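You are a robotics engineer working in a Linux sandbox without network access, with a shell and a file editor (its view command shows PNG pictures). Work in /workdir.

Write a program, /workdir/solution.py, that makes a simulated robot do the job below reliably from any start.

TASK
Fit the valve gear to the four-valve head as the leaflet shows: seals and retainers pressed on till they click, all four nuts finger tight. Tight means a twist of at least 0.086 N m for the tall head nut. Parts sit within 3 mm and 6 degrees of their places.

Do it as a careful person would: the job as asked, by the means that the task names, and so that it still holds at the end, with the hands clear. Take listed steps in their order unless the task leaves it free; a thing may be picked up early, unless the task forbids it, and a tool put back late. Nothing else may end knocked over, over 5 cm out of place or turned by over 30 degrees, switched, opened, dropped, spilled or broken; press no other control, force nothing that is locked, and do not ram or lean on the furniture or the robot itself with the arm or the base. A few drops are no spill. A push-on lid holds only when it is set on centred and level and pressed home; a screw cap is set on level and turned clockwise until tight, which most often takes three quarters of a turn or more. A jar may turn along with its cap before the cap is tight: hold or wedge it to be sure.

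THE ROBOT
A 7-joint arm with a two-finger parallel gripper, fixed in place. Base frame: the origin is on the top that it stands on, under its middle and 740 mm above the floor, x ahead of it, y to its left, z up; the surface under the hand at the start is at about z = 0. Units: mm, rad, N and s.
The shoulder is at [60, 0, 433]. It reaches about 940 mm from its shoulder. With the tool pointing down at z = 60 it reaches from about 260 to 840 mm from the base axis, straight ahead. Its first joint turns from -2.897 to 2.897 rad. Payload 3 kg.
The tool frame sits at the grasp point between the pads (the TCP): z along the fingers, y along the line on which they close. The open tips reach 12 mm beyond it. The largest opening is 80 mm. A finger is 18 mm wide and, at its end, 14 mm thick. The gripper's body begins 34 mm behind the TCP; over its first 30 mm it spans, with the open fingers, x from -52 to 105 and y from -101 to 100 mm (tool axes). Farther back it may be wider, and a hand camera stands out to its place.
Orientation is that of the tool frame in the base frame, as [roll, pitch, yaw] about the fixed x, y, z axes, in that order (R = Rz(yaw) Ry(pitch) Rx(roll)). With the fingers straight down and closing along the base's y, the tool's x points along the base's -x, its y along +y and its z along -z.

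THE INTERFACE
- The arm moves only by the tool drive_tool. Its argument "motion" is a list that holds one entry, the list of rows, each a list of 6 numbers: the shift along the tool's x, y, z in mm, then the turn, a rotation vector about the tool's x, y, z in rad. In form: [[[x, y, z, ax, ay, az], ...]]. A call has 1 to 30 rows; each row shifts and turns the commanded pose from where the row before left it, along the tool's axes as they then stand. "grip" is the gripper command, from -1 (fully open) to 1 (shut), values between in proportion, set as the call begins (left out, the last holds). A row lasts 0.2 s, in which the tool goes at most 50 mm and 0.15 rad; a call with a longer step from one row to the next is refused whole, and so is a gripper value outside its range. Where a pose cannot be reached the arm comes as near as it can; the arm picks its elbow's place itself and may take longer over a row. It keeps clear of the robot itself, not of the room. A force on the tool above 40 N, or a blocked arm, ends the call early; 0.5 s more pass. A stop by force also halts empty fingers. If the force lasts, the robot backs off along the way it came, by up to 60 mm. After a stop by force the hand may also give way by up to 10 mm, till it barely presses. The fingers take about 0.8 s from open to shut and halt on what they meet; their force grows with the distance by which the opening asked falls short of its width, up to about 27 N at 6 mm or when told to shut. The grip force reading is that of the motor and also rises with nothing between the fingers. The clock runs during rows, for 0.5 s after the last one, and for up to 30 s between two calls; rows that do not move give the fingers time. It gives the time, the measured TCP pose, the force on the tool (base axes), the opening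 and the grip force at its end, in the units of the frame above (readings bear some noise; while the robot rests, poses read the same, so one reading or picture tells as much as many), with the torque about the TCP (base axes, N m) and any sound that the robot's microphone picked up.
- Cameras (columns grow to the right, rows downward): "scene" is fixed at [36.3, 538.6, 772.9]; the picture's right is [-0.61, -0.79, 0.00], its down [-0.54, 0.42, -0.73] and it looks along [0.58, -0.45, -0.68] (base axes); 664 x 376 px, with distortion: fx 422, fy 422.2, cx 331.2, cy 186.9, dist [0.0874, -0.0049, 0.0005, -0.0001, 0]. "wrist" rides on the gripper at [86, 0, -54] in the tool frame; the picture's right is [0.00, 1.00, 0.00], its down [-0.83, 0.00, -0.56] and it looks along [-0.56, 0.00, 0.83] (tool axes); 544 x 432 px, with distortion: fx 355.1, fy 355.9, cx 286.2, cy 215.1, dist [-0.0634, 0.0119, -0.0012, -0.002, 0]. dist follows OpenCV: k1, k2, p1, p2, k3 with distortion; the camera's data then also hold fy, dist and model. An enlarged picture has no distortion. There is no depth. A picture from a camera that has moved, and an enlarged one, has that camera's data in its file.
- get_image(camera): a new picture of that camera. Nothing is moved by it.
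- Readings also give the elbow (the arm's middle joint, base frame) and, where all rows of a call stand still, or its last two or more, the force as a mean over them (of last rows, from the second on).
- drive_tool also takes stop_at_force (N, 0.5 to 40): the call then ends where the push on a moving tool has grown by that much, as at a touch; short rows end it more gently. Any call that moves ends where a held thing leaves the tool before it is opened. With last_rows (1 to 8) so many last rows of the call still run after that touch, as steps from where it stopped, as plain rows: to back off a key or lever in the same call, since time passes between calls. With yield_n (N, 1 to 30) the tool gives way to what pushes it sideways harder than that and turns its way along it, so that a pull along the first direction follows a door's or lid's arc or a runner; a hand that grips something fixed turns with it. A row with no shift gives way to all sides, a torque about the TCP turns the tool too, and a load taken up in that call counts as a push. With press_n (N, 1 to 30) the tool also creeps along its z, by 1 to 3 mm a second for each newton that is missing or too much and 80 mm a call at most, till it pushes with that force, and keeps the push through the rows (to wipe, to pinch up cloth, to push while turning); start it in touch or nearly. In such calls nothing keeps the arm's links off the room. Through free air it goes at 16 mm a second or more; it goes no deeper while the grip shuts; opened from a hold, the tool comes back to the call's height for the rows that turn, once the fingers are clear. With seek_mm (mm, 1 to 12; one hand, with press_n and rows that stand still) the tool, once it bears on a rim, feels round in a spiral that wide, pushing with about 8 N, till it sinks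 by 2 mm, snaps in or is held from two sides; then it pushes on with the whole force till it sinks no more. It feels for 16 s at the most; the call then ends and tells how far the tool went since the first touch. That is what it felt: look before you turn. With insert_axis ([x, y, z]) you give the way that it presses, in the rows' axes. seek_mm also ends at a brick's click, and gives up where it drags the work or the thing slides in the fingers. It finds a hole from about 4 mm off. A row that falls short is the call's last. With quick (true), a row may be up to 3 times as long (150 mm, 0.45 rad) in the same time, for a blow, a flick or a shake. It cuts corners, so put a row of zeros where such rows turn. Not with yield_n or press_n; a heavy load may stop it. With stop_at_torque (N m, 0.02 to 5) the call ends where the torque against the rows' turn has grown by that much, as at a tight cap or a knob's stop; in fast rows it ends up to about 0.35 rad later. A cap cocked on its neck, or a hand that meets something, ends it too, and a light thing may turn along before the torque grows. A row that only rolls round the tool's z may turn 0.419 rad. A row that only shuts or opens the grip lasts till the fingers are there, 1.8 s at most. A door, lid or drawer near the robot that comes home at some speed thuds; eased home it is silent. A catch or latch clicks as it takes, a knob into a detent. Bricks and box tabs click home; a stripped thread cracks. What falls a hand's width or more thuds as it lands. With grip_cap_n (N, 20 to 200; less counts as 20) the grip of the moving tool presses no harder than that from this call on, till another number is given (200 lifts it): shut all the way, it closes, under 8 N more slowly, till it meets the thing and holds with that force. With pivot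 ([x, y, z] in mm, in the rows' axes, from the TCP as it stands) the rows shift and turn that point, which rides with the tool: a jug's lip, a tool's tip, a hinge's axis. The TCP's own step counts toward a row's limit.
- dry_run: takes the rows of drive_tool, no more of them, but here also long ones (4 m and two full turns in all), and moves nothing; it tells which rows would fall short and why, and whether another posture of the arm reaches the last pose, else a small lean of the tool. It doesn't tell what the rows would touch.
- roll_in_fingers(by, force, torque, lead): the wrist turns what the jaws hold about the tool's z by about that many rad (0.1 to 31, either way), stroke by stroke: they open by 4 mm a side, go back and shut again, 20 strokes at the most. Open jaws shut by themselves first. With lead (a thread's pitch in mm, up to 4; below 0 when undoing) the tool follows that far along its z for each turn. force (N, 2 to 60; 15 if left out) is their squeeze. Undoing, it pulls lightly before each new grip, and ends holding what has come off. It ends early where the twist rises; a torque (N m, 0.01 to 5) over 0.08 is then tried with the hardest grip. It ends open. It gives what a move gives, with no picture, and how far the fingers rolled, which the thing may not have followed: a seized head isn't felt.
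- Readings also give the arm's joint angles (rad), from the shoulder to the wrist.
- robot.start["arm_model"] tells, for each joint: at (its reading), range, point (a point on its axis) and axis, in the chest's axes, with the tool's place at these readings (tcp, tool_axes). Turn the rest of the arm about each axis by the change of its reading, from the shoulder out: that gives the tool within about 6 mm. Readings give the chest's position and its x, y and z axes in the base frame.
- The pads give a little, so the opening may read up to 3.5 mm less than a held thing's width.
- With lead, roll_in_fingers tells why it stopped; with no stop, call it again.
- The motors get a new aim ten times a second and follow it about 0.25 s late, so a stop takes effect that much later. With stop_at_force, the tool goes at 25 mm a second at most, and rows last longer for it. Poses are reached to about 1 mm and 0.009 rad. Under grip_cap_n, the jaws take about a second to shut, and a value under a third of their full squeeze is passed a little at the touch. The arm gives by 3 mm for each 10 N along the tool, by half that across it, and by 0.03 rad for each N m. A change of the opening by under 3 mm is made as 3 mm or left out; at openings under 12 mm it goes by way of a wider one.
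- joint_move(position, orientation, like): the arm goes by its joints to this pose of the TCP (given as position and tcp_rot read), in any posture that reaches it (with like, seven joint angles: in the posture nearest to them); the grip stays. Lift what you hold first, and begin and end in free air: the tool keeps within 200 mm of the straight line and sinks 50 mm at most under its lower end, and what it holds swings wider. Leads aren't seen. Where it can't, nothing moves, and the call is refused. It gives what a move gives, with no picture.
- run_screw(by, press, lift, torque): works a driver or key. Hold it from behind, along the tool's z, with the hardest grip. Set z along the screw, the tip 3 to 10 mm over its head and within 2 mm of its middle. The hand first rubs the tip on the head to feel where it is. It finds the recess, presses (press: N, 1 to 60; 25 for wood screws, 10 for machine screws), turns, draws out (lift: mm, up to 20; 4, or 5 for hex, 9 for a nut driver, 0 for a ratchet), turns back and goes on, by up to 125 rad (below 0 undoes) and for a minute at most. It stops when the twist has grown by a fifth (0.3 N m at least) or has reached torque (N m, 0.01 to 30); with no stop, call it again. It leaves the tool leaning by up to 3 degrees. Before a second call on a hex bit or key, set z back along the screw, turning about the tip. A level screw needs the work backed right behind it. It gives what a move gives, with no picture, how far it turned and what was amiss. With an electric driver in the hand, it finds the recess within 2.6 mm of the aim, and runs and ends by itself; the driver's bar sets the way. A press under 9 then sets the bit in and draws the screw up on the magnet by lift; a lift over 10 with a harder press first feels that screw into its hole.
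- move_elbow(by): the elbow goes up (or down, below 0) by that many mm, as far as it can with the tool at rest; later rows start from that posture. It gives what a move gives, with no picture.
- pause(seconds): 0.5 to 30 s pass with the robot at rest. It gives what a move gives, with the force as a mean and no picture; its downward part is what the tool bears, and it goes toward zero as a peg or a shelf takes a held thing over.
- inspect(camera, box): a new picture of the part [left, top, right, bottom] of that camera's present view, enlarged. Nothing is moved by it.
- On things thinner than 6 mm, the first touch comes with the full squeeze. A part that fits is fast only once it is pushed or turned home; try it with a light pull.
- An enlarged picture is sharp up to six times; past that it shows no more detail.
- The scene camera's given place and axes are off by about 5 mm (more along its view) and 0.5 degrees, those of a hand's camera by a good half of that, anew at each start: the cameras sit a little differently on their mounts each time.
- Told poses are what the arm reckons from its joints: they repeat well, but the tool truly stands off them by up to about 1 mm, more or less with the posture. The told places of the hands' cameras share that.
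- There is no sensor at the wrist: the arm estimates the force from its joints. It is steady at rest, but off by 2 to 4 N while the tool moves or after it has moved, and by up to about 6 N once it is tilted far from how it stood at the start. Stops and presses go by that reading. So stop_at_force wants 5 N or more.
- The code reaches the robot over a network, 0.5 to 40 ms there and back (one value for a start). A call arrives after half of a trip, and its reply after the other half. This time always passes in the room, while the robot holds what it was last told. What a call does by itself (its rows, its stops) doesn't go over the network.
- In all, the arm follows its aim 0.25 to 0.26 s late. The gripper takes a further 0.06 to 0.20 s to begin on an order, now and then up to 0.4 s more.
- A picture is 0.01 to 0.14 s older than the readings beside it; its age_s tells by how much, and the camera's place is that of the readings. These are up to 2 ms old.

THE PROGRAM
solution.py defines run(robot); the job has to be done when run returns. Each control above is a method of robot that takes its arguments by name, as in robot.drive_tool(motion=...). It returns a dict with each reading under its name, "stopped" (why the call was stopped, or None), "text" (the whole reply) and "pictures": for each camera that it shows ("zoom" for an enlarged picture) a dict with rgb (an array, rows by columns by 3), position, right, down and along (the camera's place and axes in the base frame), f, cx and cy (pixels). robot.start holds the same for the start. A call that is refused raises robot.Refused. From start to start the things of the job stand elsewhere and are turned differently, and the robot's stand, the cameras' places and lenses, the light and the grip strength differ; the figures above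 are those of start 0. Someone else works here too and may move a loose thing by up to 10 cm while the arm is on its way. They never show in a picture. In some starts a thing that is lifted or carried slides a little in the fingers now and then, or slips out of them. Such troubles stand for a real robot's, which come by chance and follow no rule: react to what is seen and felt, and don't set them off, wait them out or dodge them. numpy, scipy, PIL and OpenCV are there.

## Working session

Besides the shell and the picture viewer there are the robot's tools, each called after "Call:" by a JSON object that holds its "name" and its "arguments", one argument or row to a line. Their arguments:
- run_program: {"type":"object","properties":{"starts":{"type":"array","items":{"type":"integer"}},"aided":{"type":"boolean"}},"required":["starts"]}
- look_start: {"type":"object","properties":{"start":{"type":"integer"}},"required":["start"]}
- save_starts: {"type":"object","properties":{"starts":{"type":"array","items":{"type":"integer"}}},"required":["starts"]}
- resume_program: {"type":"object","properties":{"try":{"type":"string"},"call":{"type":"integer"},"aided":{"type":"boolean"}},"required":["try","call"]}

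Start 0 reads:
t: 0.0
position: [453.1, -173.3, 370.1]
tcp_rot: [3.14, -0.002, -3.142]
force: [-0.3, 0.0, -0.6]
wrist_torque: [-0.02, -0.01, -0.02]
finger_gap: 80.0
gripper_force: 0.0
joint angles: [0.117, -0.316, -0.527, 2.536, -0.202, 0.894, -0.26]
elbow: [35.0, -44.7, 755.9]
chest position: [-0.1, 0.0, 433.1]
chest axes: [[1.0, 0.0, 0.0], [0.0, 1.0, 0.0], [0.0, 0.0, 1.0]]
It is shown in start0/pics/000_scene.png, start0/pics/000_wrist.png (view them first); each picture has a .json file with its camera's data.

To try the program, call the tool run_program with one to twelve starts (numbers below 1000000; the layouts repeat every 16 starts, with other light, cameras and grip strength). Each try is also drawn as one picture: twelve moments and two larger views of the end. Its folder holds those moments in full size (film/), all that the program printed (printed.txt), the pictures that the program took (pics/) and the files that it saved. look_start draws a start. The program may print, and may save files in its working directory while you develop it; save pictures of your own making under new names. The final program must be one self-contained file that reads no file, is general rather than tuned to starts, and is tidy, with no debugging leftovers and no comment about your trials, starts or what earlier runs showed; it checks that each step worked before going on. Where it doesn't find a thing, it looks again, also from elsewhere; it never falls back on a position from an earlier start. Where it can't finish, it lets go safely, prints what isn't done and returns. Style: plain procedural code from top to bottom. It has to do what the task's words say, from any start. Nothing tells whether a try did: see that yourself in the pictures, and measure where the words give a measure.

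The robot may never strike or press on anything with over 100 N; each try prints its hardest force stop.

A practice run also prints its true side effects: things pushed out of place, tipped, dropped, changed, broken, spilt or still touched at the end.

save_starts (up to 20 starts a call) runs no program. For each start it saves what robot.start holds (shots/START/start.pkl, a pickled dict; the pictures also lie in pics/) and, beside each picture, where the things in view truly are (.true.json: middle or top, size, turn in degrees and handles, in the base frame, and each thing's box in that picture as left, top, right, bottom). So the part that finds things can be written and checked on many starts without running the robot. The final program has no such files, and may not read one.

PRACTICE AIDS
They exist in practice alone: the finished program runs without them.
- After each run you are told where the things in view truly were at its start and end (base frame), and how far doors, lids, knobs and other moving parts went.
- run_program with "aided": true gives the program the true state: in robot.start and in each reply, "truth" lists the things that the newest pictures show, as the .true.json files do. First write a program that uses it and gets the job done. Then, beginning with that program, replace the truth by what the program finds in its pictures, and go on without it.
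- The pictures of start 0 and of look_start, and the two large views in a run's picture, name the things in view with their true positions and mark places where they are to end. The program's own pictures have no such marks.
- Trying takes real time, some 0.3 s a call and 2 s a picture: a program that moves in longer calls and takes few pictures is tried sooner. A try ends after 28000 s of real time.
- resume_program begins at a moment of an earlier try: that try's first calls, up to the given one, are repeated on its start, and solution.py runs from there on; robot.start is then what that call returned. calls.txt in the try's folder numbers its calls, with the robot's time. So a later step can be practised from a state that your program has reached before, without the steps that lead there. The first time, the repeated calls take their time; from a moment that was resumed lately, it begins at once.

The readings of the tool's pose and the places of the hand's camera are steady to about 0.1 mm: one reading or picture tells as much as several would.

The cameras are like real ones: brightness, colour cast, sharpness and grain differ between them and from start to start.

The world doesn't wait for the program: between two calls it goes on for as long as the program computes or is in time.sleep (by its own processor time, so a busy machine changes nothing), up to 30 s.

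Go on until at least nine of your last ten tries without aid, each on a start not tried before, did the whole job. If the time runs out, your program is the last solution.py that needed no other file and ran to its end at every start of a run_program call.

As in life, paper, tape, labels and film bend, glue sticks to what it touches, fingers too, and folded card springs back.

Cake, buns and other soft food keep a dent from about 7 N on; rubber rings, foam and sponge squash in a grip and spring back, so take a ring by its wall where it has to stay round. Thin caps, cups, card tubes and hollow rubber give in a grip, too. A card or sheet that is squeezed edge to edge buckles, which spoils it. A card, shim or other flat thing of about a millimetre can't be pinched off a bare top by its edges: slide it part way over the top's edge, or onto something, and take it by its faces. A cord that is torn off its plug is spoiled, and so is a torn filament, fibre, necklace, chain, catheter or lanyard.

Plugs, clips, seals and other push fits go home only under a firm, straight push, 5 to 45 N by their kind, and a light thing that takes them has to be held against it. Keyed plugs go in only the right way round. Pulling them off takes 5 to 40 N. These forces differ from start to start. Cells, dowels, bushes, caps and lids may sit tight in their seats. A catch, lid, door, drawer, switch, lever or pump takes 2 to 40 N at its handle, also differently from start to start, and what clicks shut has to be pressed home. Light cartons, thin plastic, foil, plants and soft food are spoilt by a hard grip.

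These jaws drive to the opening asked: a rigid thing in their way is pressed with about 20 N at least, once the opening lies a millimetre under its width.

```bash
cd /workdir && ls -laR . | head -50 && cat start0/pics/*.json; nproc; free -g; python3 --version
```

```text
.:
total 16
drwxr-xr-x  4 agent agent 4096 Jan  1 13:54 .
drwxr-xr-x 22 root  root  4096 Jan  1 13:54 ..
drwxr-xr-x  2 agent agent 4096 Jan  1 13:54 pics
drwxr-xr-x  3 agent agent 4096 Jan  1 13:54 start0

./pics:
total 8
drwxr-xr-x 2 agent agent 4096 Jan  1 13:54 .
drwxr-xr-x 4 agent agent 4096 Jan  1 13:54 ..

./start0:
total 12
drwxr-xr-x 3 agent agent 4096 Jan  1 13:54 .
drwxr-xr-x 4 agent agent 4096 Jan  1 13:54 ..
drwxr-xr-x 2 agent agent 4096 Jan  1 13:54 pics

./start0/pics:
total 808
drwxr-xr-x 2 agent agent   4096 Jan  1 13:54 .
drwxr-xr-x 3 agent agent   4096 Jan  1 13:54 ..
-rw-r--r-- 1 agent agent    271 Jan  1  1970 000_scene.json
-rw-r--r-- 1 agent agent 412875 Jan  1  1970 000_scene.png
-rw-r--r-- 1 agent agent    272 Jan  1  1970 000_wrist.json
-rw-r--r-- 1 agent agent 393432 Jan  1  1970 000_wrist.png
{"position": [36.3, 538.6, 772.9], "right": [-0.6121, -0.7908, 0.0], "down": [-0.5396, 0.4176, -0.731], "along": [0.5781, -0.4474, -0.6823], "f": 422.0, "cx": 331.2, "cy": 186.9, "fy": 422.2, "dist": [0.0874, -0.0049, 0.0005, -0.0001, 0], "model": "radial", "age_s": 0.1}{"position": [366.6, -173.3, 424.1], "right": [0.0005, 1.0, 0.0007], "down": [0.8279, -0.0008, 0.5608], "along": [0.5608, 0.0004, -0.8279], "f": 355.1, "cx": 286.2, "cy": 215.1, "fy": 355.9, "dist": [-0.0634, 0.0119, -0.0012, -0.002, 0], "model": "radial", "age_s": 0.031}2
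               total        used        free      shared  buff/cache   available
Mem:               3           0           3           0           0           3
Swap:              0           0           0
Python 3.13.15
```

View /workdir/start0/pics/000_scene.png

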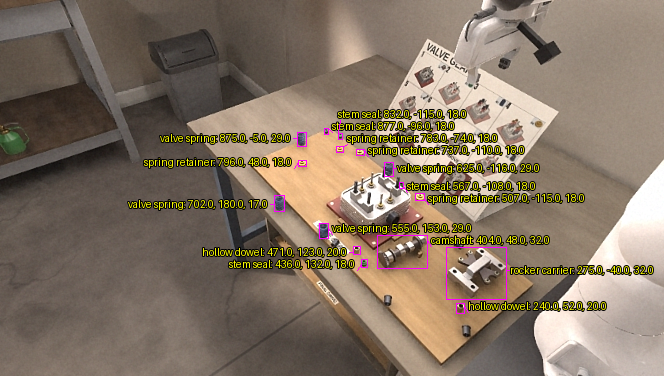

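View /workdir/start0/pics/000_wrist.png

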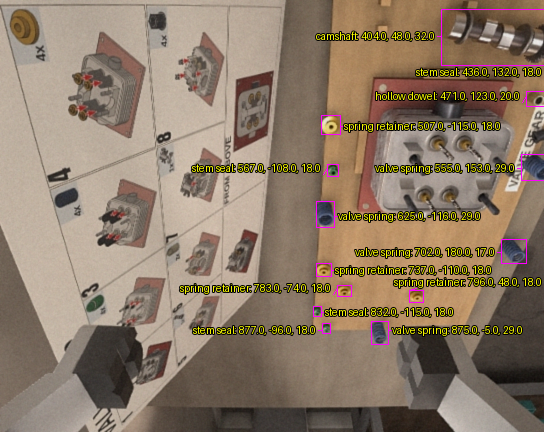

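Call:
{"name": "save_starts", "arguments": {
  "starts": [0,1,2,3,4,5,6,7,8,9,10,11,12,13,14,15]
}}

```text
shots/0: start.pkl, pics/000_scene.true.json, pics/000_wrist.true.json
shots/1: start.pkl, pics/000_scene.true.json, pics/000_wrist.true.json
shots/2: start.pkl, pics/000_scene.true.json, pics/000_wrist.true.json
shots/3: start.pkl, pics/000_scene.true.json, pics/000_wrist.true.json
shots/4: start.pkl, pics/000_scene.true.json, pics/000_wrist.true.json
shots/5: start.pkl, pics/000_scene.true.json, pics/000_wrist.true.json
shots/6: start.pkl, pics/000_scene.true.json, pics/000_wrist.true.json
shots/7: start.pkl, pics/000_scene.true.json, pics/000_wrist.true.json
shots/8: start.pkl, pics/000_scene.true.json, pics/000_wrist.true.json
shots/9: start.pkl, pics/000_scene.true.json, pics/000_wrist.true.json
shots/10: start.pkl, pics/000_scene.true.json, pics/000_wrist.true.json
shots/11: start.pkl, pics/000_scene.true.json, pics/000_wrist.true.json
shots/12: start.pkl, pics/000_scene.true.json, pics/000_wrist.true.json
shots/13: start.pkl, pics/000_scene.true.json, pics/000_wrist.true.json
shots/14: start.pkl, pics/000_scene.true.json, pics/000_wrist.true.json
shots/15: start.pkl, pics/000_scene.true.json, pics/000_wrist.true.json
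```

Call:
{"name": "look_start", "arguments": {
  "start": 1
}}

```text
t: 0.0
position: [484.9, -7.7, 300.4]
tcp_rot: [-3.141, 0.002, 3.141]
force: [0.0, 0.1, -0.1]
wrist_torque: [-0.01, 0.01, 0.01]
finger_gap: 80.1
gripper_force: 0.1
joint angles: [0.054, -0.15, -0.075, 2.625, -0.019, 0.667, -0.003]
elbow: [94.0, -4.2, 758.2]
chest position: [-0.1, -0.0, 433.1]
chest axes: [[1.0, 0.0, 0.0], [0.0, 1.0, 0.0], [0.0, 0.0, 1.0]]
pictures: runs/002_start1/pics/000_scene.png, runs/002_start1/pics/000_wrist.png
```

```bash
cd /workdir && cat shots/0/pics/000_scene.true.json; echo; cat shots/0/pics/000_wrist.true.json; echo; ls shots/0 shots/0/pics; python3 -c "
import pickle
s=pickle.load(open('shots/0/start.pkl','rb'))
for k,v in s.items():
    if k=='pictures':
        for c,p in v.items(): print(c,{a:(b if a!='rgb' else b.shape) for a,b in p.items()})
    else: print(k,v)
"; pip list 2>/dev/null
```

```text
{"time_s": 0.0, "things": [{"name": "valve spring", "centre": [702.0, 180.0, 17.0], "size": [23.0, 23.0, 34.0], "yaw": -33.0, "tilt": 0, "foot_top_z": [0.0, 34.0], "box": [274, 195, 284, 211]}, {"name": "valve spring", "centre": [625.0, -116.0, 29.0], "size": [23.0, 23.0, 34.0], "yaw": -119.0, "tilt": 0, "foot_top_z": [12.0, 46.0], "box": [384, 162, 393, 176]}, {"name": "valve spring", "centre": [875.0, -5.0, 29.0], "size": [23.0, 23.0, 34.0], "yaw": 36.0, "tilt": 0, "foot_top_z": [12.0, 46.0], "box": [297, 132, 306, 146]}, {"name": "valve spring", "centre": [555.0, 153.0, 29.0], "size": [23.0, 23.0, 34.0], "yaw": -93.0, "tilt": 0, "foot_top_z": [12.0, 46.0], "box": [319, 223, 328, 238]}, {"name": "camshaft", "centre": [404.0, 48.0, 32.0], "size": [35.0, 109.0, 35.0], "yaw": 172.0, "tilt": 3, "foot_top_z": [12.0, 53.0], "box": [377, 235, 427, 268]}, {"name": "hollow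 dowel", "centre": [240.0, 52.0, 20.0], "size": [12.0, 12.0, 16.0], "yaw": -64.0, "tilt": 0, "foot_top_z": [12.0, 28.0], "box": [456, 303, 464, 313]}, {"name": "hollow dowel", "centre": [471.0, 123.0, 20.0], "size": [12.0, 12.0, 16.0], "yaw": 87.0, "tilt": 0, "foot_top_z": [12.0, 28.0], "box": [353, 246, 360, 254]}, {"name": "rocker carrier", "centre": [275.0, -40.0, 32.0], "size": [76.0, 104.0, 40.0], "yaw": 180.0, "tilt": 0, "foot_top_z": [12.0, 52.0], "box": [446, 247, 506, 299]}, {"name": "stem seal", "centre": [436.0, 132.0, 18.0], "size": [13.0, 13.0, 12.0], "yaw": -91.0, "tilt": 0, "foot_top_z": [12.0, 24.0], "box": [361, 259, 367, 267]}, {"name": "spring retainer", "centre": [783.0, -74.0, 18.0], "size": [22.0, 22.0, 12.0], "yaw": 55.0, "tilt": 0, "foot_top_z": [12.0, 24.0], "box": [336, 146, 343, 152]}, {"name": "stem seal", "centre": [567.0, -108.0, 18.0], "size": [13.0, 13.0, 12.0], "yaw": 160.0, "tilt": 0, "foot_top_z": [12.0, 24.0], "box": [399, 182, 403, 188]}, {"name": "spring retainer", "centre": [737.0, -110.0, 18.0], "size": [22.0, 22.0, 12.0], "yaw": 154.0, "tilt": 0, "foot_top_z": [12.0, 24.0], "box": [356, 149, 364, 155]}, {"name": "stem seal", "centre": [877.0, -96.0, 18.0], "size": [13.0, 13.0, 12.0], "yaw": -39.0, "tilt": 0, "foot_top_z": [12.0, 24.0], "box": [324, 128, 328, 134]}, {"name": "spring retainer", "centre": [507.0, -115.0, 18.0], "size": [22.0, 22.0, 12.0], "yaw": 158.0, "tilt": 0, "foot_top_z": [12.0, 24.0], "box": [415, 193, 424, 200]}, {"name": "stem seal", "centre": [832.0, -115.0, 18.0], "size": [13.0, 13.0, 12.0], "yaw": -5.0, "tilt": 0, "foot_top_z": [12.0, 24.0], "box": [338, 133, 342, 139]}, {"name": "spring retainer", "centre": [796.0, 48.0, 18.0], "size": [22.0, 22.0, 12.0], "yaw": -61.0, "tilt": 0, "foot_top_z": [12.0, 24.0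], "box": [298, 160, 306, 166]}]}
{"time_s": 0.0, "things": [{"name": "valve spring", "centre": [702.0, 180.0, 17.0], "size": [23.0, 23.0, 34.0], "yaw": -33.0, "tilt": 0, "foot_top_z": [0.0, 34.0], "box": [501, 239, 526, 263]}, {"name": "valve spring", "centre": [625.0, -116.0, 29.0], "size": [23.0, 23.0, 34.0], "yaw": -119.0, "tilt": 0, "foot_top_z": [12.0, 46.0], "box": [316, 201, 334, 227]}, {"name": "valve spring", "centre": [875.0, -5.0, 29.0], "size": [23.0, 23.0, 34.0], "yaw": 36.0, "tilt": 0, "foot_top_z": [12.0, 46.0], "box": [371, 321, 388, 344]}, {"name": "valve spring", "centre": [555.0, 153.0, 29.0], "size": [23.0, 23.0, 34.0], "yaw": -93.0, "tilt": 0, "foot_top_z": [12.0, 46.0], "box": [521, 154, 553, 180]}, {"name": "camshaft", "centre": [404.0, 48.0, 32.0], "size": [35.0, 109.0, 35.0], "yaw": 172.0, "tilt": 3, "foot_top_z": [12.0, 53.0], "box": [441, 9, 558, 65]}, {"name": "hollow dowel", "centre": [240.0, 52.0, 20.0], "size": [12.0, 12.0, 16.0], "yaw": -64.0, "tilt": 0, "foot_top_z": [12.0, 28.0]}, {"name": "hollow dowel", "centre": [471.0, 123.0, 20.0], "size": [12.0, 12.0, 16.0], "yaw": 87.0, "tilt": 0, "foot_top_z": [12.0, 28.0], "box": [526, 91, 545, 106]}, {"name": "rocker carrier", "centre": [275.0, -40.0, 32.0], "size": [76.0, 104.0, 40.0], "yaw": 180.0, "tilt": 0, "foot_top_z": [12.0, 52.0]}, {"name": "stem seal", "centre": [436.0, 132.0, 18.0], "size": [13.0, 13.0, 12.0], "yaw": -91.0, "tilt": 0, "foot_top_z": [12.0, 24.0], "box": [544, 60, 561, 74]}, {"name": "spring retainer", "centre": [783.0, -74.0, 18.0], "size": [22.0, 22.0, 12.0], "yaw": 55.0, "tilt": 0, "foot_top_z": [12.0, 24.0], "box": [337, 285, 351, 296]}, {"name": "stem seal", "centre": [567.0, -108.0, 18.0], "size": [13.0, 13.0, 12.0], "yaw": 160.0, "tilt": 0, "foot_top_z": [12.0,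 24.0], "box": [327, 164, 338, 176]}, {"name": "spring retainer", "centre": [737.0, -110.0, 18.0], "size": [22.0, 22.0, 12.0], "yaw": 154.0, "tilt": 0, "foot_top_z": [12.0, 24.0], "box": [316, 263, 331, 276]}, {"name": "stem seal", "centre": [877.0, -96.0, 18.0], "size": [13.0, 13.0, 12.0], "yaw": -39.0, "tilt": 0, "foot_top_z": [12.0, 24.0], "box": [322, 323, 330, 333]}, {"name": "spring retainer", "centre": [507.0, -115.0, 18.0], "size": [22.0, 22.0, 12.0], "yaw": 158.0, "tilt": 0, "foot_top_z": [12.0, 24.0], "box": [321, 115, 340, 134]}, {"name": "stem seal", "centre": [832.0, -115.0, 18.0], "size": [13.0, 13.0, 12.0], "yaw": -5.0, "tilt": 0, "foot_top_z": [12.0, 24.0], "box": [313, 306, 321, 316]}, {"name": "spring retainer", "centre": [796.0, 48.0, 18.0], "size": [22.0, 22.0, 12.0], "yaw": -61.0, "tilt": 0, "foot_top_z": [12.0, 24.0], "box": [409, 290, 423, 302]}]}
shots/0:
pics
start.pkl

shots/0/pics:
000_scene.json
000_scene.png
000_scene.true.json
000_wrist.json
000_wrist.png
000_wrist.true.json
stopped None
text t: 0.0
position: [453.1, -173.3, 370.1]
tcp_rot: [3.14, -0.002, -3.142]
force: [-0.3, 0.0, -0.6]
wrist_torque: [-0.02, -0.01, -0.02]
finger_gap: 80.0
gripper_force: 0.0
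joint angles: [0.117, -0.316, -0.527, 2.536, -0.202, 0.894, -0.26]
elbow: [35.0, -44.7, 755.9]
chest position: [-0.1, 0.0, 433.1]
chest axes: [[1.0, 0.0, 0.0], [0.0, 1.0, 0.0], [0.0, 0.0, 1.0]]
t 0.0
position [453.1, -173.3, 370.1]
tcp_rot [3.14, -0.002, -3.142]
force [-0.3, 0.0, -0.6]
wrist_torque [-0.02, -0.01, -0.02]
finger_gap 80.0
gripper_force 0.0
joint angles [0.117, -0.316, -0.527, 2.536, -0.202, 0.894, -0.26]
elbow [35.0, -44.7, 755.9]
chest position [-0.1, 0.0, 433.1]
chest axes [[1.0, 0.0, 0.0], [0.0, 1.0, 0.0], [0.0, 0.0, 1.0]]
scene {'position': array([ 36.3, 538.6, 772.9]), 'right': array([-0.6121, -0.7908,  0.    ]), 'down': array([-0.5396,  0.4176, -0.731 ]), 'along': array([ 0.5781, -0.4474, -0.6823]), 'f': 422.0, 'cx': 331.2, 'cy': 186.9, 'fy': 422.2, 'dist': array([ 0.0874, -0.0049,  0.0005, -0.0001,  0.    ]), 'model': 'radial', 'age_s': 0.1, 'rgb': (376, 664, 3)}
wrist {'position': array([ 366.6, -173.3,  424.1]), 'right': array([5.e-04, 1.e+00, 7.e-04]), 'down': array([ 8.279e-01, -8.000e-04,  5.608e-01]), 'along': array([ 5.608e-01,  4.000e-04, -8.279e-01]), 'f': 355.1, 'cx': 286.2, 'cy': 215.1, 'fy': 355.9, 'dist': array([-0.0634,  0.0119, -0.0012, -0.002 ,  0.    ]), 'model': 'radial', 'age_s': 0.031, 'rgb': (432, 544, 3)}
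arm_model {'at': [0.11764, -0.31573, -0.52779, 2.53527, -0.20159, 0.89291, -0.26058], 'range': [[-2.86234, 2.86234], [-1.72788, 1.72788], [-2.86234, 2.86234], [0.10472, 3.03687], [-2.86234, 2.86234], [-0.57596, 3.12414], [-3.64774, 2.07694]], 'point': [[60.0, 0.0, 0.0], [60.0, 0.0, 0.0], [-37.4, -11.5, 300.4], [34.7, -44.8, 322.5], [368.2, -150.8, 144.2], [368.2, -150.8, 144.2], [453.1, -173.4, 37.0]], 'axis': [[0.0, 0.0, 1.0], [-0.1173, 0.9931, 0.0], [-0.3083, -0.0364, 0.9506], [0.3741, 0.9141, 0.1564], [0.7518, -0.2002, -0.6283], [0.2578, 0.9662, 0.0006], [-0.0013, 0.0009, -1.0]], 'slides': [False, False, False, False, False, False, False], 'tcp': [453.0, -173.3, -63.0], 'tool_axes': [[-1.0, 0.0002, 0.0013], [0.0002, 1.0, 0.0009], [-0.0013, 0.0009, -1.0]]}
```

```bash
cd /workdir && python3 -c "
from PIL import Image
import numpy as np
ims=[Image.open(f'shots/{i}/pics/000_scene.png') for i in range(16)]
w,h=ims[0].size
print([i.size for i in ims])
for k in range(2):
    M=Image.new('RGB',(w*3,h*3))
    for j in range(8): M.paste(ims[k*8+j],((j%3)*w,(j//3)*h))
    M.save(f'/tmp/sc{k}.png')
"
```

```text
[(664, 376), (664, 376), (664, 376), (664, 376), (664, 376), (664, 376), (664, 376), (664, 376), (664, 376), (664, 376), (664, 376), (664, 376), (664, 376), (664, 376), (664, 376), (664, 376)]
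```

View /tmp/sc0.png

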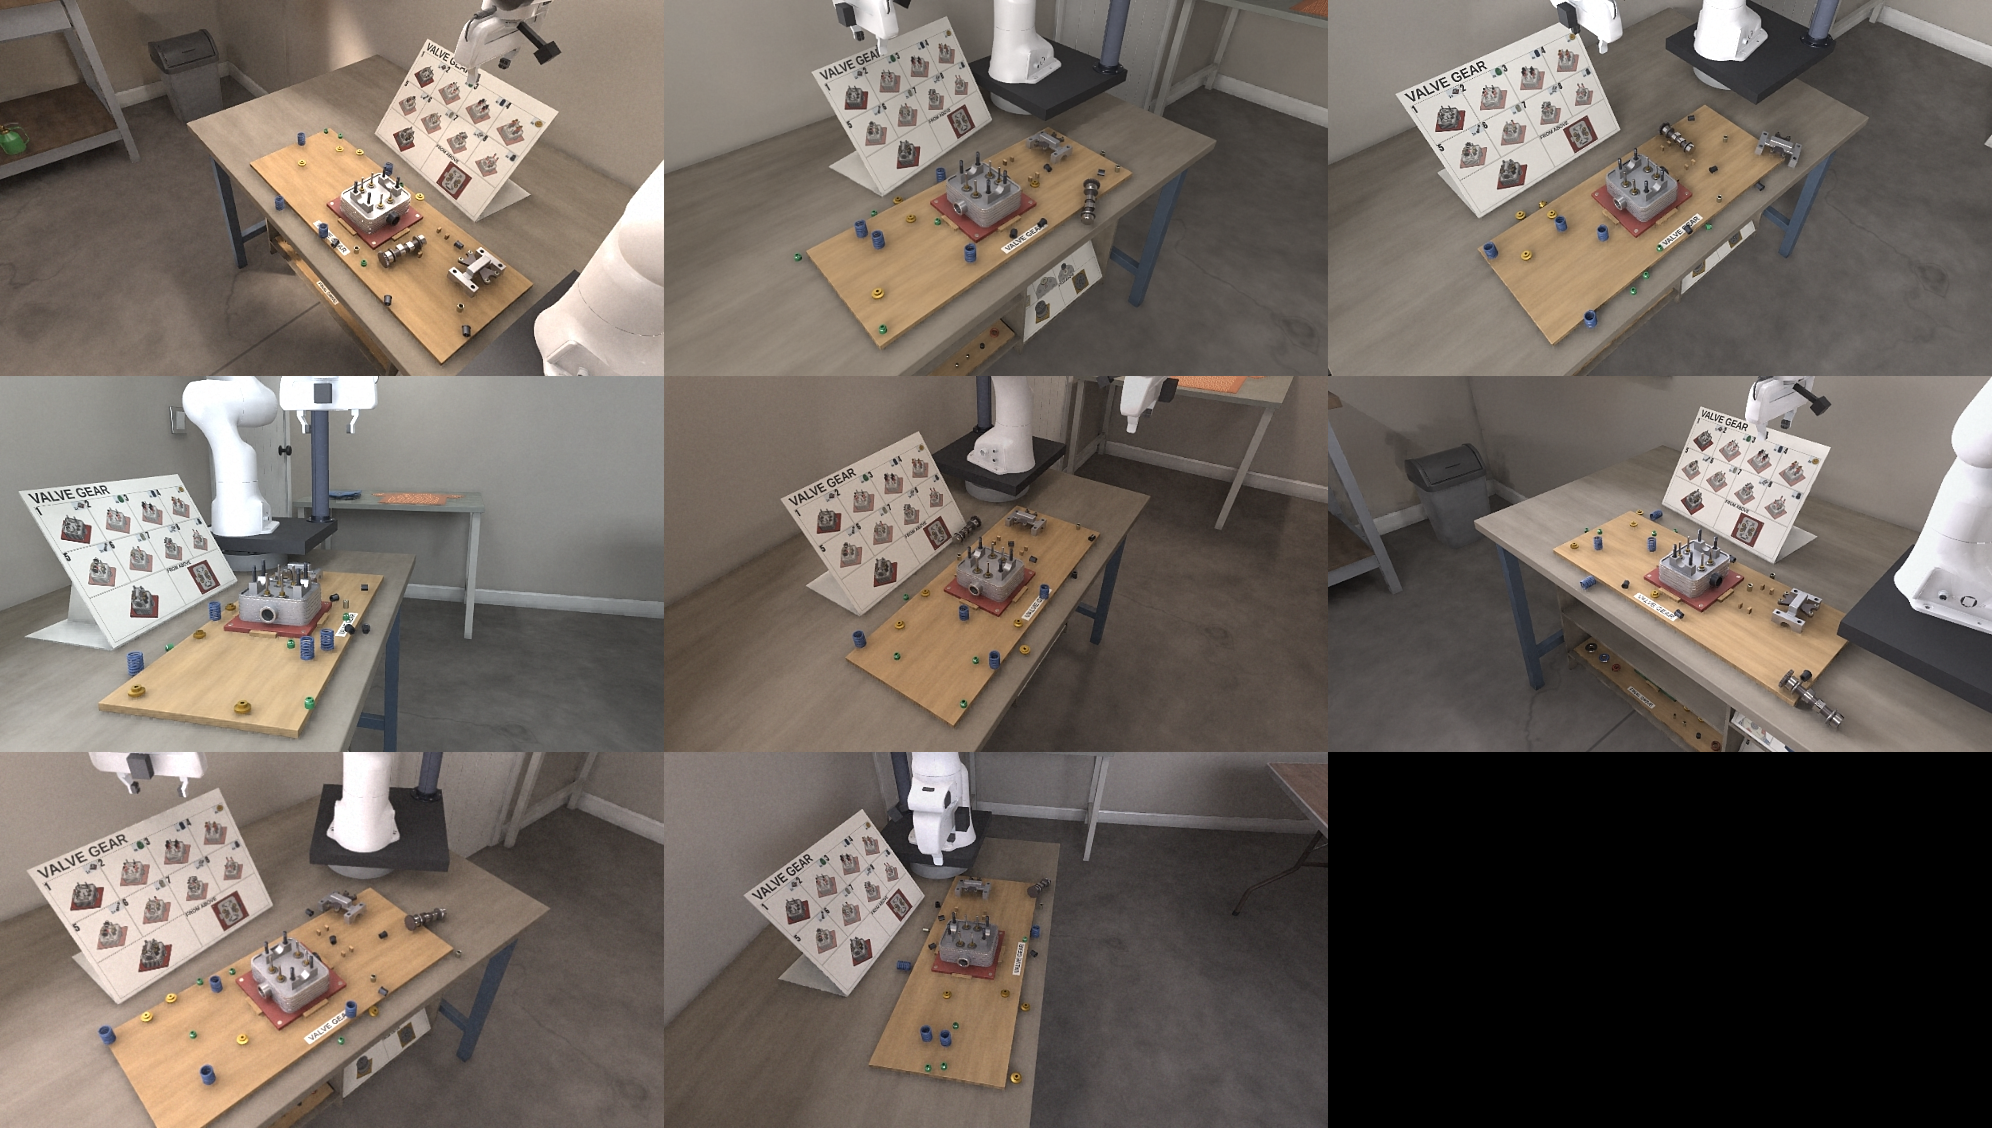

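View /tmp/sc1.png

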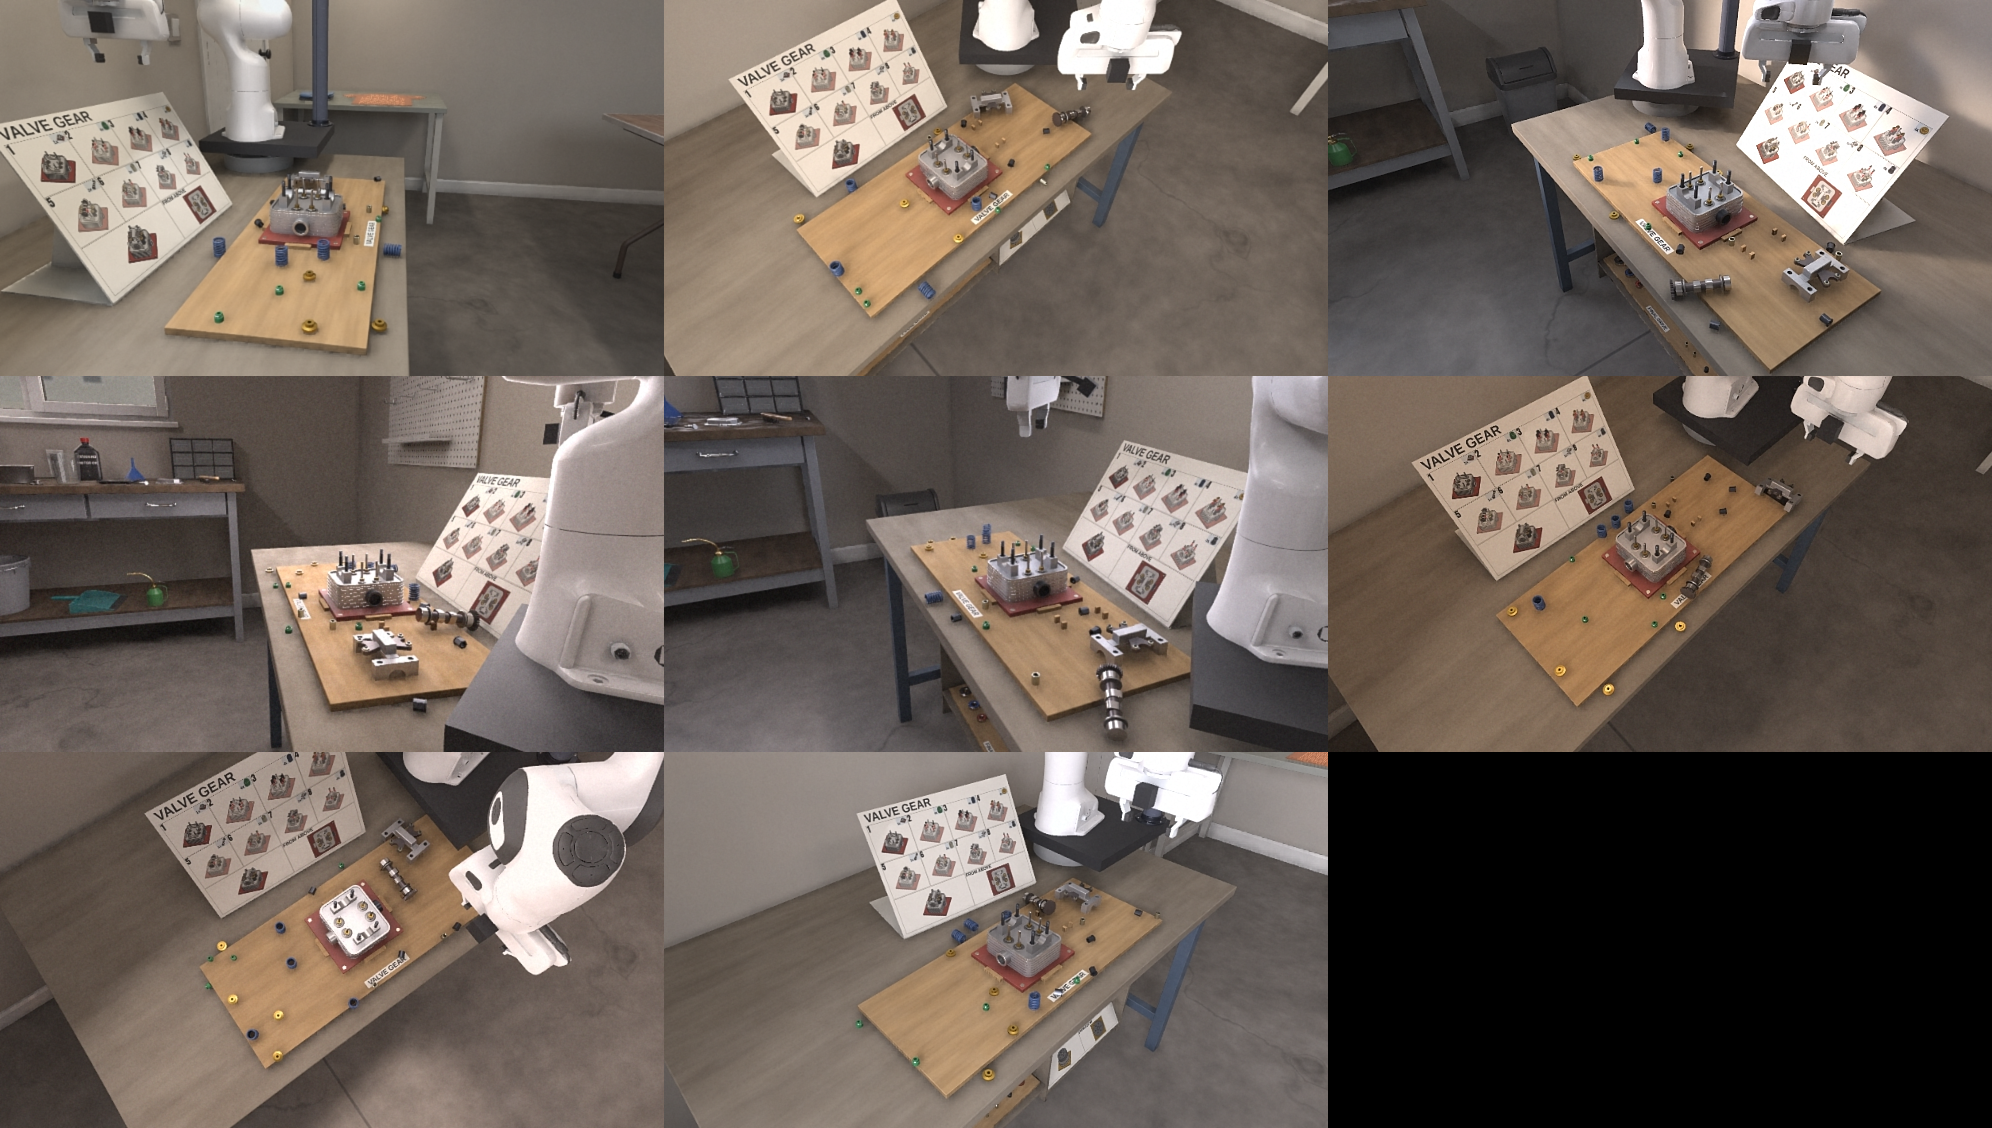

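```bash
cd /workdir && python3 -c "
import json,pickle
for i in range(16):
    s=pickle.load(open(f'shots/{i}/start.pkl','rb'))
    print('---',i,s['position'],s['tcp_rot'])
    seen=set()
    L=[]
    for c in ('scene','wrist'):
        for t in json.load(open(f'shots/{i}/pics/000_{c}.true.json'))['things']:
            k=(t['name'],tuple(t['centre']))
            if k in seen: continue
            seen.add(k); L.append(t)
    L.sort(key=lambda t:t['name'])
    by={}
    for t in L:
        by.setdefault(t['name'],[]).append('(%d,%d,%d y%d t%d)'%(*t['centre'],t['yaw'],t['tilt']))
        ex=set(t)-{'name','centre','size','yaw','tilt','foot_top_z','box'}
        if ex: print(ex)
    for n in by: print('  ',n,' '.join(by[n]))
"; python3 -c "import numpy,scipy,cv2,PIL;print(numpy.__version__,scipy.__version__,cv2.__version__,PIL.__version__)"; python3 -c "import matplotlib" ; python3 -c "import torch"; python3 -c "import sklearn"; which gcc g++ cc
```

```text
--- 0 [453.1, -173.3, 370.1] [3.14, -0.002, -3.142]
   camshaft (404,48,32 y172 t3)
   hollow dowel (240,52,20 y-64 t0) (471,123,20 y87 t0)
   rocker carrier (275,-40,32 y180 t0)
   spring retainer (783,-74,18 y55 t0) (737,-110,18 y154 t0) (507,-115,18 y158 t0) (796,48,18 y-61 t0)
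   stem seal (436,132,18 y-91 t0) (567,-108,18 y160 t0) (877,-96,18 y-39 t0) (832,-115,18 y-5 t0)
   valve spring (702,180,17 y-33 t0) (625,-116,29 y-119 t0) (875,-5,29 y36 t0) (555,153,29 y-93 t0)
--- 1 [484.9, -7.7, 300.4] [-3.141, 0.002, 3.141]
   camshaft (264,467,22 y84 t101)
   hollow dowel (115,431,20 y116 t0) (79,361,8 y-177 t0)
   rocker carrier (175,260,32 y-180 t0)
   spring retainer (305,338,18 y17 t0) (570,164,6 y73 t0) (588,245,18 y107 t0) (740,370,18 y-101 t0)
   stem seal (771,439,18 y-99 t0) (551,290,18 y-119 t0) (807,179,6 y53 t0) (633,167,6 y-38 t0)
   valve spring (676,264,29 y11 t0) (686,215,29 y-140 t0) (562,414,29 y-115 t0) (450,165,17 y74 t0)
--- 2 [484.6, -14.4, 301.9] [3.141, 0.0, -3.14]
   camshaft (357,140,28 y-1 t11)
   hollow dowel (259,218,20 y-63 t0) (417,342,20 y-123 t0)
   rocker carrier (186,333,27 y26 t8)
   spring retainer (726,116,18 y-87 t0) (776,61,6 y121 t0) (724,72,10 y54 t64) (825,169,18 y27 t0)
   stem seal (711,378,6 y45 t0) (668,369,6 y-173 t0) (484,374,6 y53 t90) (608,345,18 y34 t0)
   valve spring (730,159,29 y120 t0) (874,117,29 y-115 t0) (811,372,17 y-117 t0) (678,240,29 y-96 t0)
--- 3 [258.4, 308.8, 374.2] [3.142, 0.0, 3.142]
   camshaft (290,230,35 y180 t0)
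   hollow dowel (354,370,20 y155 t0) (170,114,8 y171 t0)
   rocker carrier (175,210,32 y180 t0)
   spring retainer (767,327,18 y139 t0) (421,142,18 y76 t0) (761,168,18 y-10 t0) (564,152,18 y12 t0)
   stem seal (604,117,6 y43 t90) (418,385,18 y105 t0) (736,408,18 y126 t0) (565,323,18 y166 t0)
   valve spring (598,362,29 y-84 t0) (557,384,29 y94 t0) (687,113,17 y77 t0) (477,137,29 y4 t0)
--- 4 [461.6, -148.9, 370.1] [-3.142, -0.002, -3.138]
   camshaft (79,-293,16 y2 t169)
   hollow dowel (139,-407,20 y-107 t0) (348,-108,20 y-152 t0)
   rocker carrier (210,-175,32 y90 t0)
   spring retainer (433,-572,6 y-81 t180) (388,-522,18 y-165 t0) (168,-668,18 y-19 t0) (150,-559,18 y-75 t0)
   stem seal (222,-734,18 y89 t0) (110,-586,6 y-81 t0) (402,-748,18 y-136 t0) (365,-656,18 y-86 t0)
   valve spring (274,-571,29 y0 t0) (133,-749,29 y-51 t0) (395,-412,29 y-37 t0) (402,-642,29 y-114 t0)
--- 5 [461.3, -13.5, 322.7] [-3.142, 0.0, -3.141]
   camshaft (121,342,22 y89 t15)
   hollow dowel (371,154,20 y-102 t0) (363,70,8 y-30 t0)
   rocker carrier (254,154,32 y6 t0)
   spring retainer (804,316,18 y116 t0) (820,62,6 y177 t0) (515,317,18 y-164 t0) (771,134,18 y-67 t0)
   stem seal (672,70,6 y55 t0) (809,225,18 y131 t0) (694,131,18 y-105 t0) (854,235,6 y52 t0)
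   valve spring (665,387,12 y-1 t90) (755,277,29 y-96 t0) (767,47,12 y-180 t90) (650,186,29 y97 t0)
--- 6 [307.7, -392.8, 345.1] [-3.141, 0.0, -3.14]
   camshaft (269,167,22 y40 t15)
   hollow dowel (468,47,20 y82 t0) (368,236,8 y-93 t0)
   rocker carrier (245,-39,27 y-37 t8)
   spring retainer (545,51,8 y-50 t28) (558,-364,18 y113 t0) (641,-198,18 y174 t0) (607,-396,18 y79 t0)
   stem seal (639,-295,18 y31 t0) (510,-319,18 y-3 t0) (618,-10,6 y6 t0) (476,-258,18 y-180 t0)
   valve spring (560,4,29 y57 t0) (523,-279,29 y17 t0) (660,-447,29 y-63 t0) (725,-239,29 y-58 t0)
--- 7 [172.4, -448.2, 325.1] [3.141, 0.0, -3.141]
   camshaft (367,-121,22 y-24 t15)
   hollow dowel (64,-370,6 y-90 t90) (379,-206,8 y99 t0)
   rocker carrier (160,-175,32 y90 t0)
   spring retainer (325,-567,18 y126 t0) (379,-764,6 y-154 t0) (190,-595,18 y116 t0) (377,-589,6 y132 t0)
   stem seal (203,-780,18 y-13 t0) (232,-675,18 y140 t0) (349,-371,18 y-89 t0) (233,-771,18 y10 t0)
   valve spring (374,-333,17 y-71 t0) (222,-717,29 y-83 t0) (54,-518,11 y91 t90) (179,-713,29 y-54 t0)
--- 8 [451.2, -128.3, 342.5] [3.141, 0.0, -3.141]
   camshaft (340,230,35 y180 t0)
   hollow dowel (381,381,20 y69 t0) (544,368,20 y-164 t0)
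   rocker carrier (225,210,32 y-180 t0)
   spring retainer (353,418,11 y4 t54) (781,424,6 y-40 t0) (815,329,18 y-95 t0) (686,303,18 y29 t0)
   stem seal (428,405,18 y-155 t0) (736,265,18 y-36 t0) (815,199,18 y-69 t0) (702,391,18 y-153 t0)
   valve spring (556,438,11 y-2 t90) (647,245,29 y139 t0) (612,116,17 y-91 t0) (612,314,29 y0 t0)
--- 9 [482.9, 189.4, 292.0] [-3.141, 0.0, -3.142]
   camshaft (296,179,22 y33 t15)
   hollow dowel (385,-197,20 y125 t0) (510,91,6 y-45 t90)
   rocker carrier (260,-40,32 y12 t0)
   spring retainer (344,-181,6 y132 t0) (583,-237,18 y-118 t0) (675,-107,18 y173 t0) (620,-470,6 y-73 t180)
   stem seal (471,102,18 y-21 t0) (823,-280,18 y-78 t0) (797,-302,18 y129 t0) (599,-21,18 y47 t0)
   valve spring (535,-368,17 y159 t0) (591,-69,29 y173 t0) (793,-165,11 y-45 t90) (754,-351,29 y137 t0)
--- 10 [458.9, 320.5, 305.2] [-3.142, 0.0, -3.14]
   camshaft (764,194,24 y147 t95)
   hollow dowel (634,244,20 y-164 t0) (636,448,20 y70 t0)
   rocker carrier (696,400,32 y45 t0)
   spring retainer (268,111,6 y136 t0) (374,-176,6 y-145 t0) (583,-18,6 y96 t0) (397,197,18 y122 t0)
   stem seal (617,67,18 y135 t0) (327,94,18 y-113 t0) (286,-34,18 y153 t0) (388,-133,18 y-153 t0)
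   valve spring (467,-88,29 y-67 t0) (254,40,29 y4 t0) (196,-13,11 y135 t90) (448,55,29 y176 t0)
--- 11 [128.7, -413.6, 282.3] [-3.14, 0.0, -3.14]
   camshaft (272,-191,34 y-43 t11)
   hollow dowel (442,-83,20 y-16 t0) (526,-102,20 y-66 t0)
   rocker carrier (312,-19,32 y-133 t0)
   spring retainer (725,-436,18 y46 t0) (817,-353,6 y-21 t0) (707,-341,18 y-175 t0)
   stem seal (402,-106,18 y6 t0) (517,-51,6 y119 t0) (663,-239,18 y-119 t0) (711,-249,6 y173 t0)
   tall head nut (340,-264,19 y76 t90)
   valve spring (552,-438,29 y-157 t0) (381,-311,29 y21 t0) (532,-526,11 y-42 t90) (594,-418,29 y-75 t0)
--- 12 [455.5, -166.6, 344.2] [-3.142, 0.0, -3.141]
   camshaft (239,142,22 y17 t15)
   hollow dowel (511,-62,20 y133 t0) (354,129,20 y-122 t0)
   rocker carrier (237,-11,32 y135 t0)
   spring retainer (610,-297,18 y2 t0) (755,-295,18 y-59 t0) (783,-356,6 y130 t0) (739,-400,6 y-21 t0)
   stem seal (482,6,18 y-158 t0) (511,-384,18 y158 t0) (599,-217,18 y14 t0) (558,-404,18 y76 t0)
   valve spring (640,-392,29 y-12 t0) (662,-343,29 y168 t0) (626,-70,11 y-45 t90) (669,-469,17 y-89 t0)
--- 13 [175.5, 402.7, 277.0] [-3.142, 0.0, 3.142]
   camshaft (460,333,28 y107 t11)
   hollow dowel (273,71,8 y-72 t0) (380,108,20 y-150 t0)
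   rocker carrier (122,311,28 y5 t15)
   spring retainer (820,282,18 y-102 t0) (573,386,6 y-70 t180) (775,377,6 y43 t0) (810,102,18 y-115 t0)
   stem seal (711,229,18 y27 t0) (550,310,18 y170 t0) (612,345,18 y70 t0) (632,87,18 y105 t0)
   valve spring (427,64,17 y-105 t0) (759,133,29 y53 t0) (489,85,29 y-170 t0) (533,82,29 y74 t0)
--- 14 [319.9, 396.1, 315.3] [-3.141, 0.0, 3.141]
   camshaft (290,180,35 y180 t0)
   hollow dowel (485,353,20 y-154 t0) (285,355,20 y63 t0)
   rocker carrier (209,109,27 y-174 t8)
   spring retainer (703,282,18 y-43 t0) (753,354,18 y144 t0) (767,191,18 y11 t0) (722,67,6 y-81 t0)
   stem seal (759,81,18 y-157 t0) (371,65,6 y48 t0) (798,129,6 y-90 t90) (714,110,18 y67 t0)
   valve spring (586,117,29 y-180 t0) (612,202,29 y86 t0) (550,358,29 y-142 t0) (771,284,29 y155 t0)
--- 15 [291.8, 387.8, 314.2] [3.141, 0.0, 3.141]
   camshaft (325,157,28 y167 t17)
   hollow dowel (298,282,20 y26 t0) (144,396,20 y-143 t0)
   rocker carrier (225,210,32 y-180 t0)
   spring retainer (607,144,18 y-92 t0) (760,428,6 y46 t0) (620,299,18 y128 t0) (664,396,18 y36 t0)
   stem seal (838,324,18 y-177 t0) (661,318,18 y48 t0) (860,169,6 y-69 t0) (470,398,18 y-126 t0)
   valve spring (430,150,29 y58 t0) (588,381,29 y-133 t0) (498,91,11 y0 t90) (549,103,11 y-179 t90)
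2.3.5 1.16.1 4.12.0 12.3.0Traceback (most recent call last):
  File "<string>", line 1, in <module>
    import matplotlib
ModuleNotFoundError: No module named 'matplotlib'
Traceback (most recent call last):
  File "<string>", line 1, in <module>
    import torch
ModuleNotFoundError: No module named 'torch'
Traceback (most recent call last):
  File "<string>", line 1, in <module>
    import sklearn
ModuleNotFoundError: No module named 'sklearn'
which: no gcc in (/usr/local/sbin:/usr/local/bin:/usr/sbin:/usr/bin:/sbin:/bin)
which: no g++ in (/usr/local/sbin:/usr/local/bin:/usr/sbin:/usr/bin:/sbin:/bin)
which: no cc in (/usr/local/sbin:/usr/local/bin:/usr/sbin:/usr/bin:/sbin:/bin)
```

```bash
mkdir -p /workdir/dev && cd /workdir && cat > dev/base.py <<'EOF'
import numpy as np, cv2, pickle, time
from scipy.spatial.transform import Rotation as Rot

S = {}
def rot(r): return Rot.from_euler('xyz', r['tcp_rot']).as_matrix()
def note(r):
    if 'position' in r and 'tcp_rot' in r:
        S['p'] = np.array(r['position'], float); S['R'] = rot(r); S['r'] = r
    return r
def down(yaw, tilt=0.0):
    """tool x points along -(cos yaw, sin yaw); tilt turns about tool y"""
    R = Rot.from_euler('z', yaw).as_matrix() @ np.diag([-1., 1, -1])
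    return R @ Rot.from_euler('y', tilt).as_matrix()
def rows_to(p0, R0, p, R, step=45, turn=0.14):
    w = Rot.from_matrix(R0.T @ R).as_rotvec()
    n = int(max(1, np.ceil(np.linalg.norm(p - p0) / step), np.ceil(np.linalg.norm(w) / turn)))
    out = []
    for i in range(n):
        Ri = R0 @ Rot.from_rotvec(w * i / n).as_matrix()
        out.append([*map(float, Ri.T @ (p - p0) / n), *map(float, w / n)])
    return out
def go(robot, p, R=None, step=45, **kw):
    R = S['R'] if R is None else R
    rows = rows_to(S['p'], S['R'], np.array(p, float), R, step)
    for i in range(0, len(rows), 30):
        r = note(robot.drive_tool(motion=[rows[i:i + 30]], **kw))
        if r['stopped']: break
    return r
def brief(r):
    return {k: v for k, v in r.items() if k not in ('pictures', 'text', 'truth', 'arm_model')}
def keep(name, r):
    with open(name + '.pkl', 'wb') as f: pickle.dump(r, f)
EOF
cat dev/base.py > solution.py; cat >> solution.py <<'EOF'
def run(robot):
    note(robot.start)
    print(dir(robot))
    r = robot.inspect(camera='scene', box=[370, 30, 570, 230]); print(r['text'])
    for b in ([400,45,480,105],[440,60,520,120],[480,80,560,150],[380,80,460,140],[420,100,500,160],[460,120,540,190],[375,110,455,170],[415,150,495,210], [320,160,430,250]):
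        r = robot.inspect(camera='scene', box=b)
    print({k:(v if k!='rgb' else v.shape) for k,v in r['pictures']['zoom'].items()})
    t=time.time()
    r = go(robot, [550, -50, 370], down(0)); print(r['text'], r['pictures'].keys(), time.time()-t)
    r = go(robot, [550, -50, 370], down(-np.pi/2)); print(r['text'])
    r = robot.get_image(camera='wrist'); print(r['text'])
    r = go(robot, [550, -50, 260], down(-np.pi/2, -0.4)); print(r['text'])
    r = robot.get_image(camera='wrist'); print(r['text'])
    for x in range(4):
        for y in range(3):
            robot.inspect(camera='wrist', box=[x*128, y*130, x*128+160, y*130+150])
EOF
```

```text
(no output)
```

Call:
{"name": "run_program", "arguments": {
  "starts": [0],
  "aided": true
}}

```text
start 0: the program ran to its end; ended at 6 s after 27 calls; force stops 0; side effects: none; picture: runs/003_start0/film.png
truly, at the start (base frame, mm): valve spring middle [702.0, 180.0, 17.0], turned -33.0 degrees; valve spring middle [625.0, -116.0, 29.0], turned -119.0 degrees; valve spring middle [875.0, -5.0, 29.0], turned 36.0 degrees; valve spring middle [555.0, 153.0, 29.0], turned -93.0 degrees; camshaft middle [404.0, 48.0, 32.0], turned 172.0 degrees; hollow dowel middle [240.0, 52.0, 20.0], turned -64.0 degrees; hollow dowel middle [471.0, 123.0, 20.0], turned 87.0 degrees; rocker carrier middle [275.0, -40.0, 32.0], turned 180.0 degrees; stem seal middle [436.0, 132.0, 18.0], turned -91.0 degrees; spring retainer middle [783.0, -74.0, 18.0], turned 55.0 degrees; stem seal middle [567.0, -108.0, 18.0], turned 160.0 degrees; spring retainer middle [737.0, -110.0, 18.0], turned 154.0 degrees; stem seal middle [877.0, -96.0, 18.0], turned -39.0 degrees; spring retainer middle [507.0, -115.0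, 18.0], turned 158.0 degrees; stem seal middle [832.0, -115.0, 18.0], turned -5.0 degrees; spring retainer middle [796.0, 48.0, 18.0], turned -61.0 degrees
truly, at the end (base frame, mm): valve spring middle [702.0, 180.0, 17.0], turned -33.0 degrees; valve spring middle [625.0, -116.0, 29.0], turned -119.0 degrees; valve spring middle [875.0, -5.0, 29.0], turned 36.0 degrees; valve spring middle [555.0, 153.0, 29.0], turned -93.0 degrees; camshaft middle [404.0, 48.0, 32.0], turned 172.0 degrees; hollow dowel middle [240.0, 52.0, 20.0], turned -64.0 degrees; hollow dowel middle [471.0, 123.0, 20.0], turned 87.0 degrees; rocker carrier middle [275.0, -40.0, 32.0], turned 180.0 degrees; stem seal middle [436.0, 132.0, 18.0], turned -91.0 degrees; spring retainer middle [783.0, -74.0, 18.0], turned 55.0 degrees; stem seal middle [567.0, -108.0, 18.0], turned 160.0 degrees; spring retainer middle [737.0, -110.0, 18.0], turned 154.0 degrees; stem seal middle [877.0, -96.0, 18.0], turned -39.0 degrees; spring retainer middle [507.0, -115.0, 18.0], turned 158.0 degrees; stem seal middle [832.0, -115.0, 18.0], turned -5.0 degrees; spring retainer middle [796.0, 48.0, 18.0], turned -61.0 degrees
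['Refused', '__class__', '__copy__', '__deepcopy__', '__delattr__', '__dict__', '__dir__', '__doc__', '__eq__', '__firstlineno__', '__format__', '__ge__', '__getattr__', '__getattribute__', '__getstate__', '__gt__', '__hash__', '__init__', '__init_subclass__', '__le__', '__lt__', '__module__', '__ne__', '__new__', '__reduce__', '__reduce_ex__', '__repr__', '__setattr__', '__sizeof__', '__static_attributes__', '__str__', '__subclasshook__', '__weakref__', '_answer', '_n', 'start']
1.90 times; it has an f, cx and cy of its own
{'position': array([ 36.3, 538.6, 772.9]), 'right': array([-0.6121, -0.7908,  0.    ]), 'down': array([-0.5396,  0.4176, -0.731 ]), 'along': array([ 0.5781, -0.4474, -0.6823]), 'f': 1770.1, 'cx': 149.1, 'cy': 112.7, 'age_s': 0.1, 'rgb': (377, 664, 3)}
t: 1.7
position: [549.8, -50.0, 370.2]
tcp_rot: [-3.142, -0.003, -3.142]
force: [1.2, -0.5, 1.9]
wrist_torque: [0.11, 0.16, 0.01]
finger_gap: 80.0
gripper_force: 0.0
joint angles: [0.272, -0.094, -0.37, 2.339, -0.044, 0.894, -0.068]
elbow: [113.2, -16.0, 754.8]
joints allow a turn about the tool's z of: [2.094, -3.491]
chest position: [-0.1, 0.0, 433.1]
chest axes: [[1.0, 0.0001, 0.0], [-0.0001, 1.0, 0.0], [0.0, 0.0, 1.0]] dict_keys([]) 0.4879333972930908
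t: 4.7
position: [549.8, -50.4, 370.0]
tcp_rot: [3.136, -0.003, 1.569]
force: [-0.2, 0.4, 0.3]
wrist_torque: [-0.05, -0.06, 0.12]
finger_gap: 80.0
gripper_force: 0.1
joint angles: [0.176, -0.094, -0.278, 2.344, -0.028, 0.883, 1.491]
elbow: [113.2, -14.1, 755.0]
joints allow a turn about the tool's z of: [0.524, -5.061]
chest position: [-0.1, 0.0, 433.1]
chest axes: [[1.0, 0.0, 0.0], [0.0, 1.0, 0.0], [0.0, 0.0, 1.0]]
taken
t: 6.0
position: [550.1, -49.6, 260.3]
tcp_rot: [-3.138, 0.405, 1.578]
force: [0.4, -0.1, 0.7]
wrist_torque: [0.25, 0.2, -0.13]
finger_gap: 80.0
gripper_force: 0.1
joint angles: [0.211, 0.141, -0.229, 2.396, -0.604, 0.696, 2.037]
elbow: [185.1, 8.0, 735.0]
joints allow a turn about the tool's z of: [0.0, -5.76]
chest position: [-0.1, 0.0, 433.1]
chest axes: [[1.0, 0.0, 0.0], [0.0, 1.0, 0.0], [0.0, 0.0, 1.0]]
taken
```

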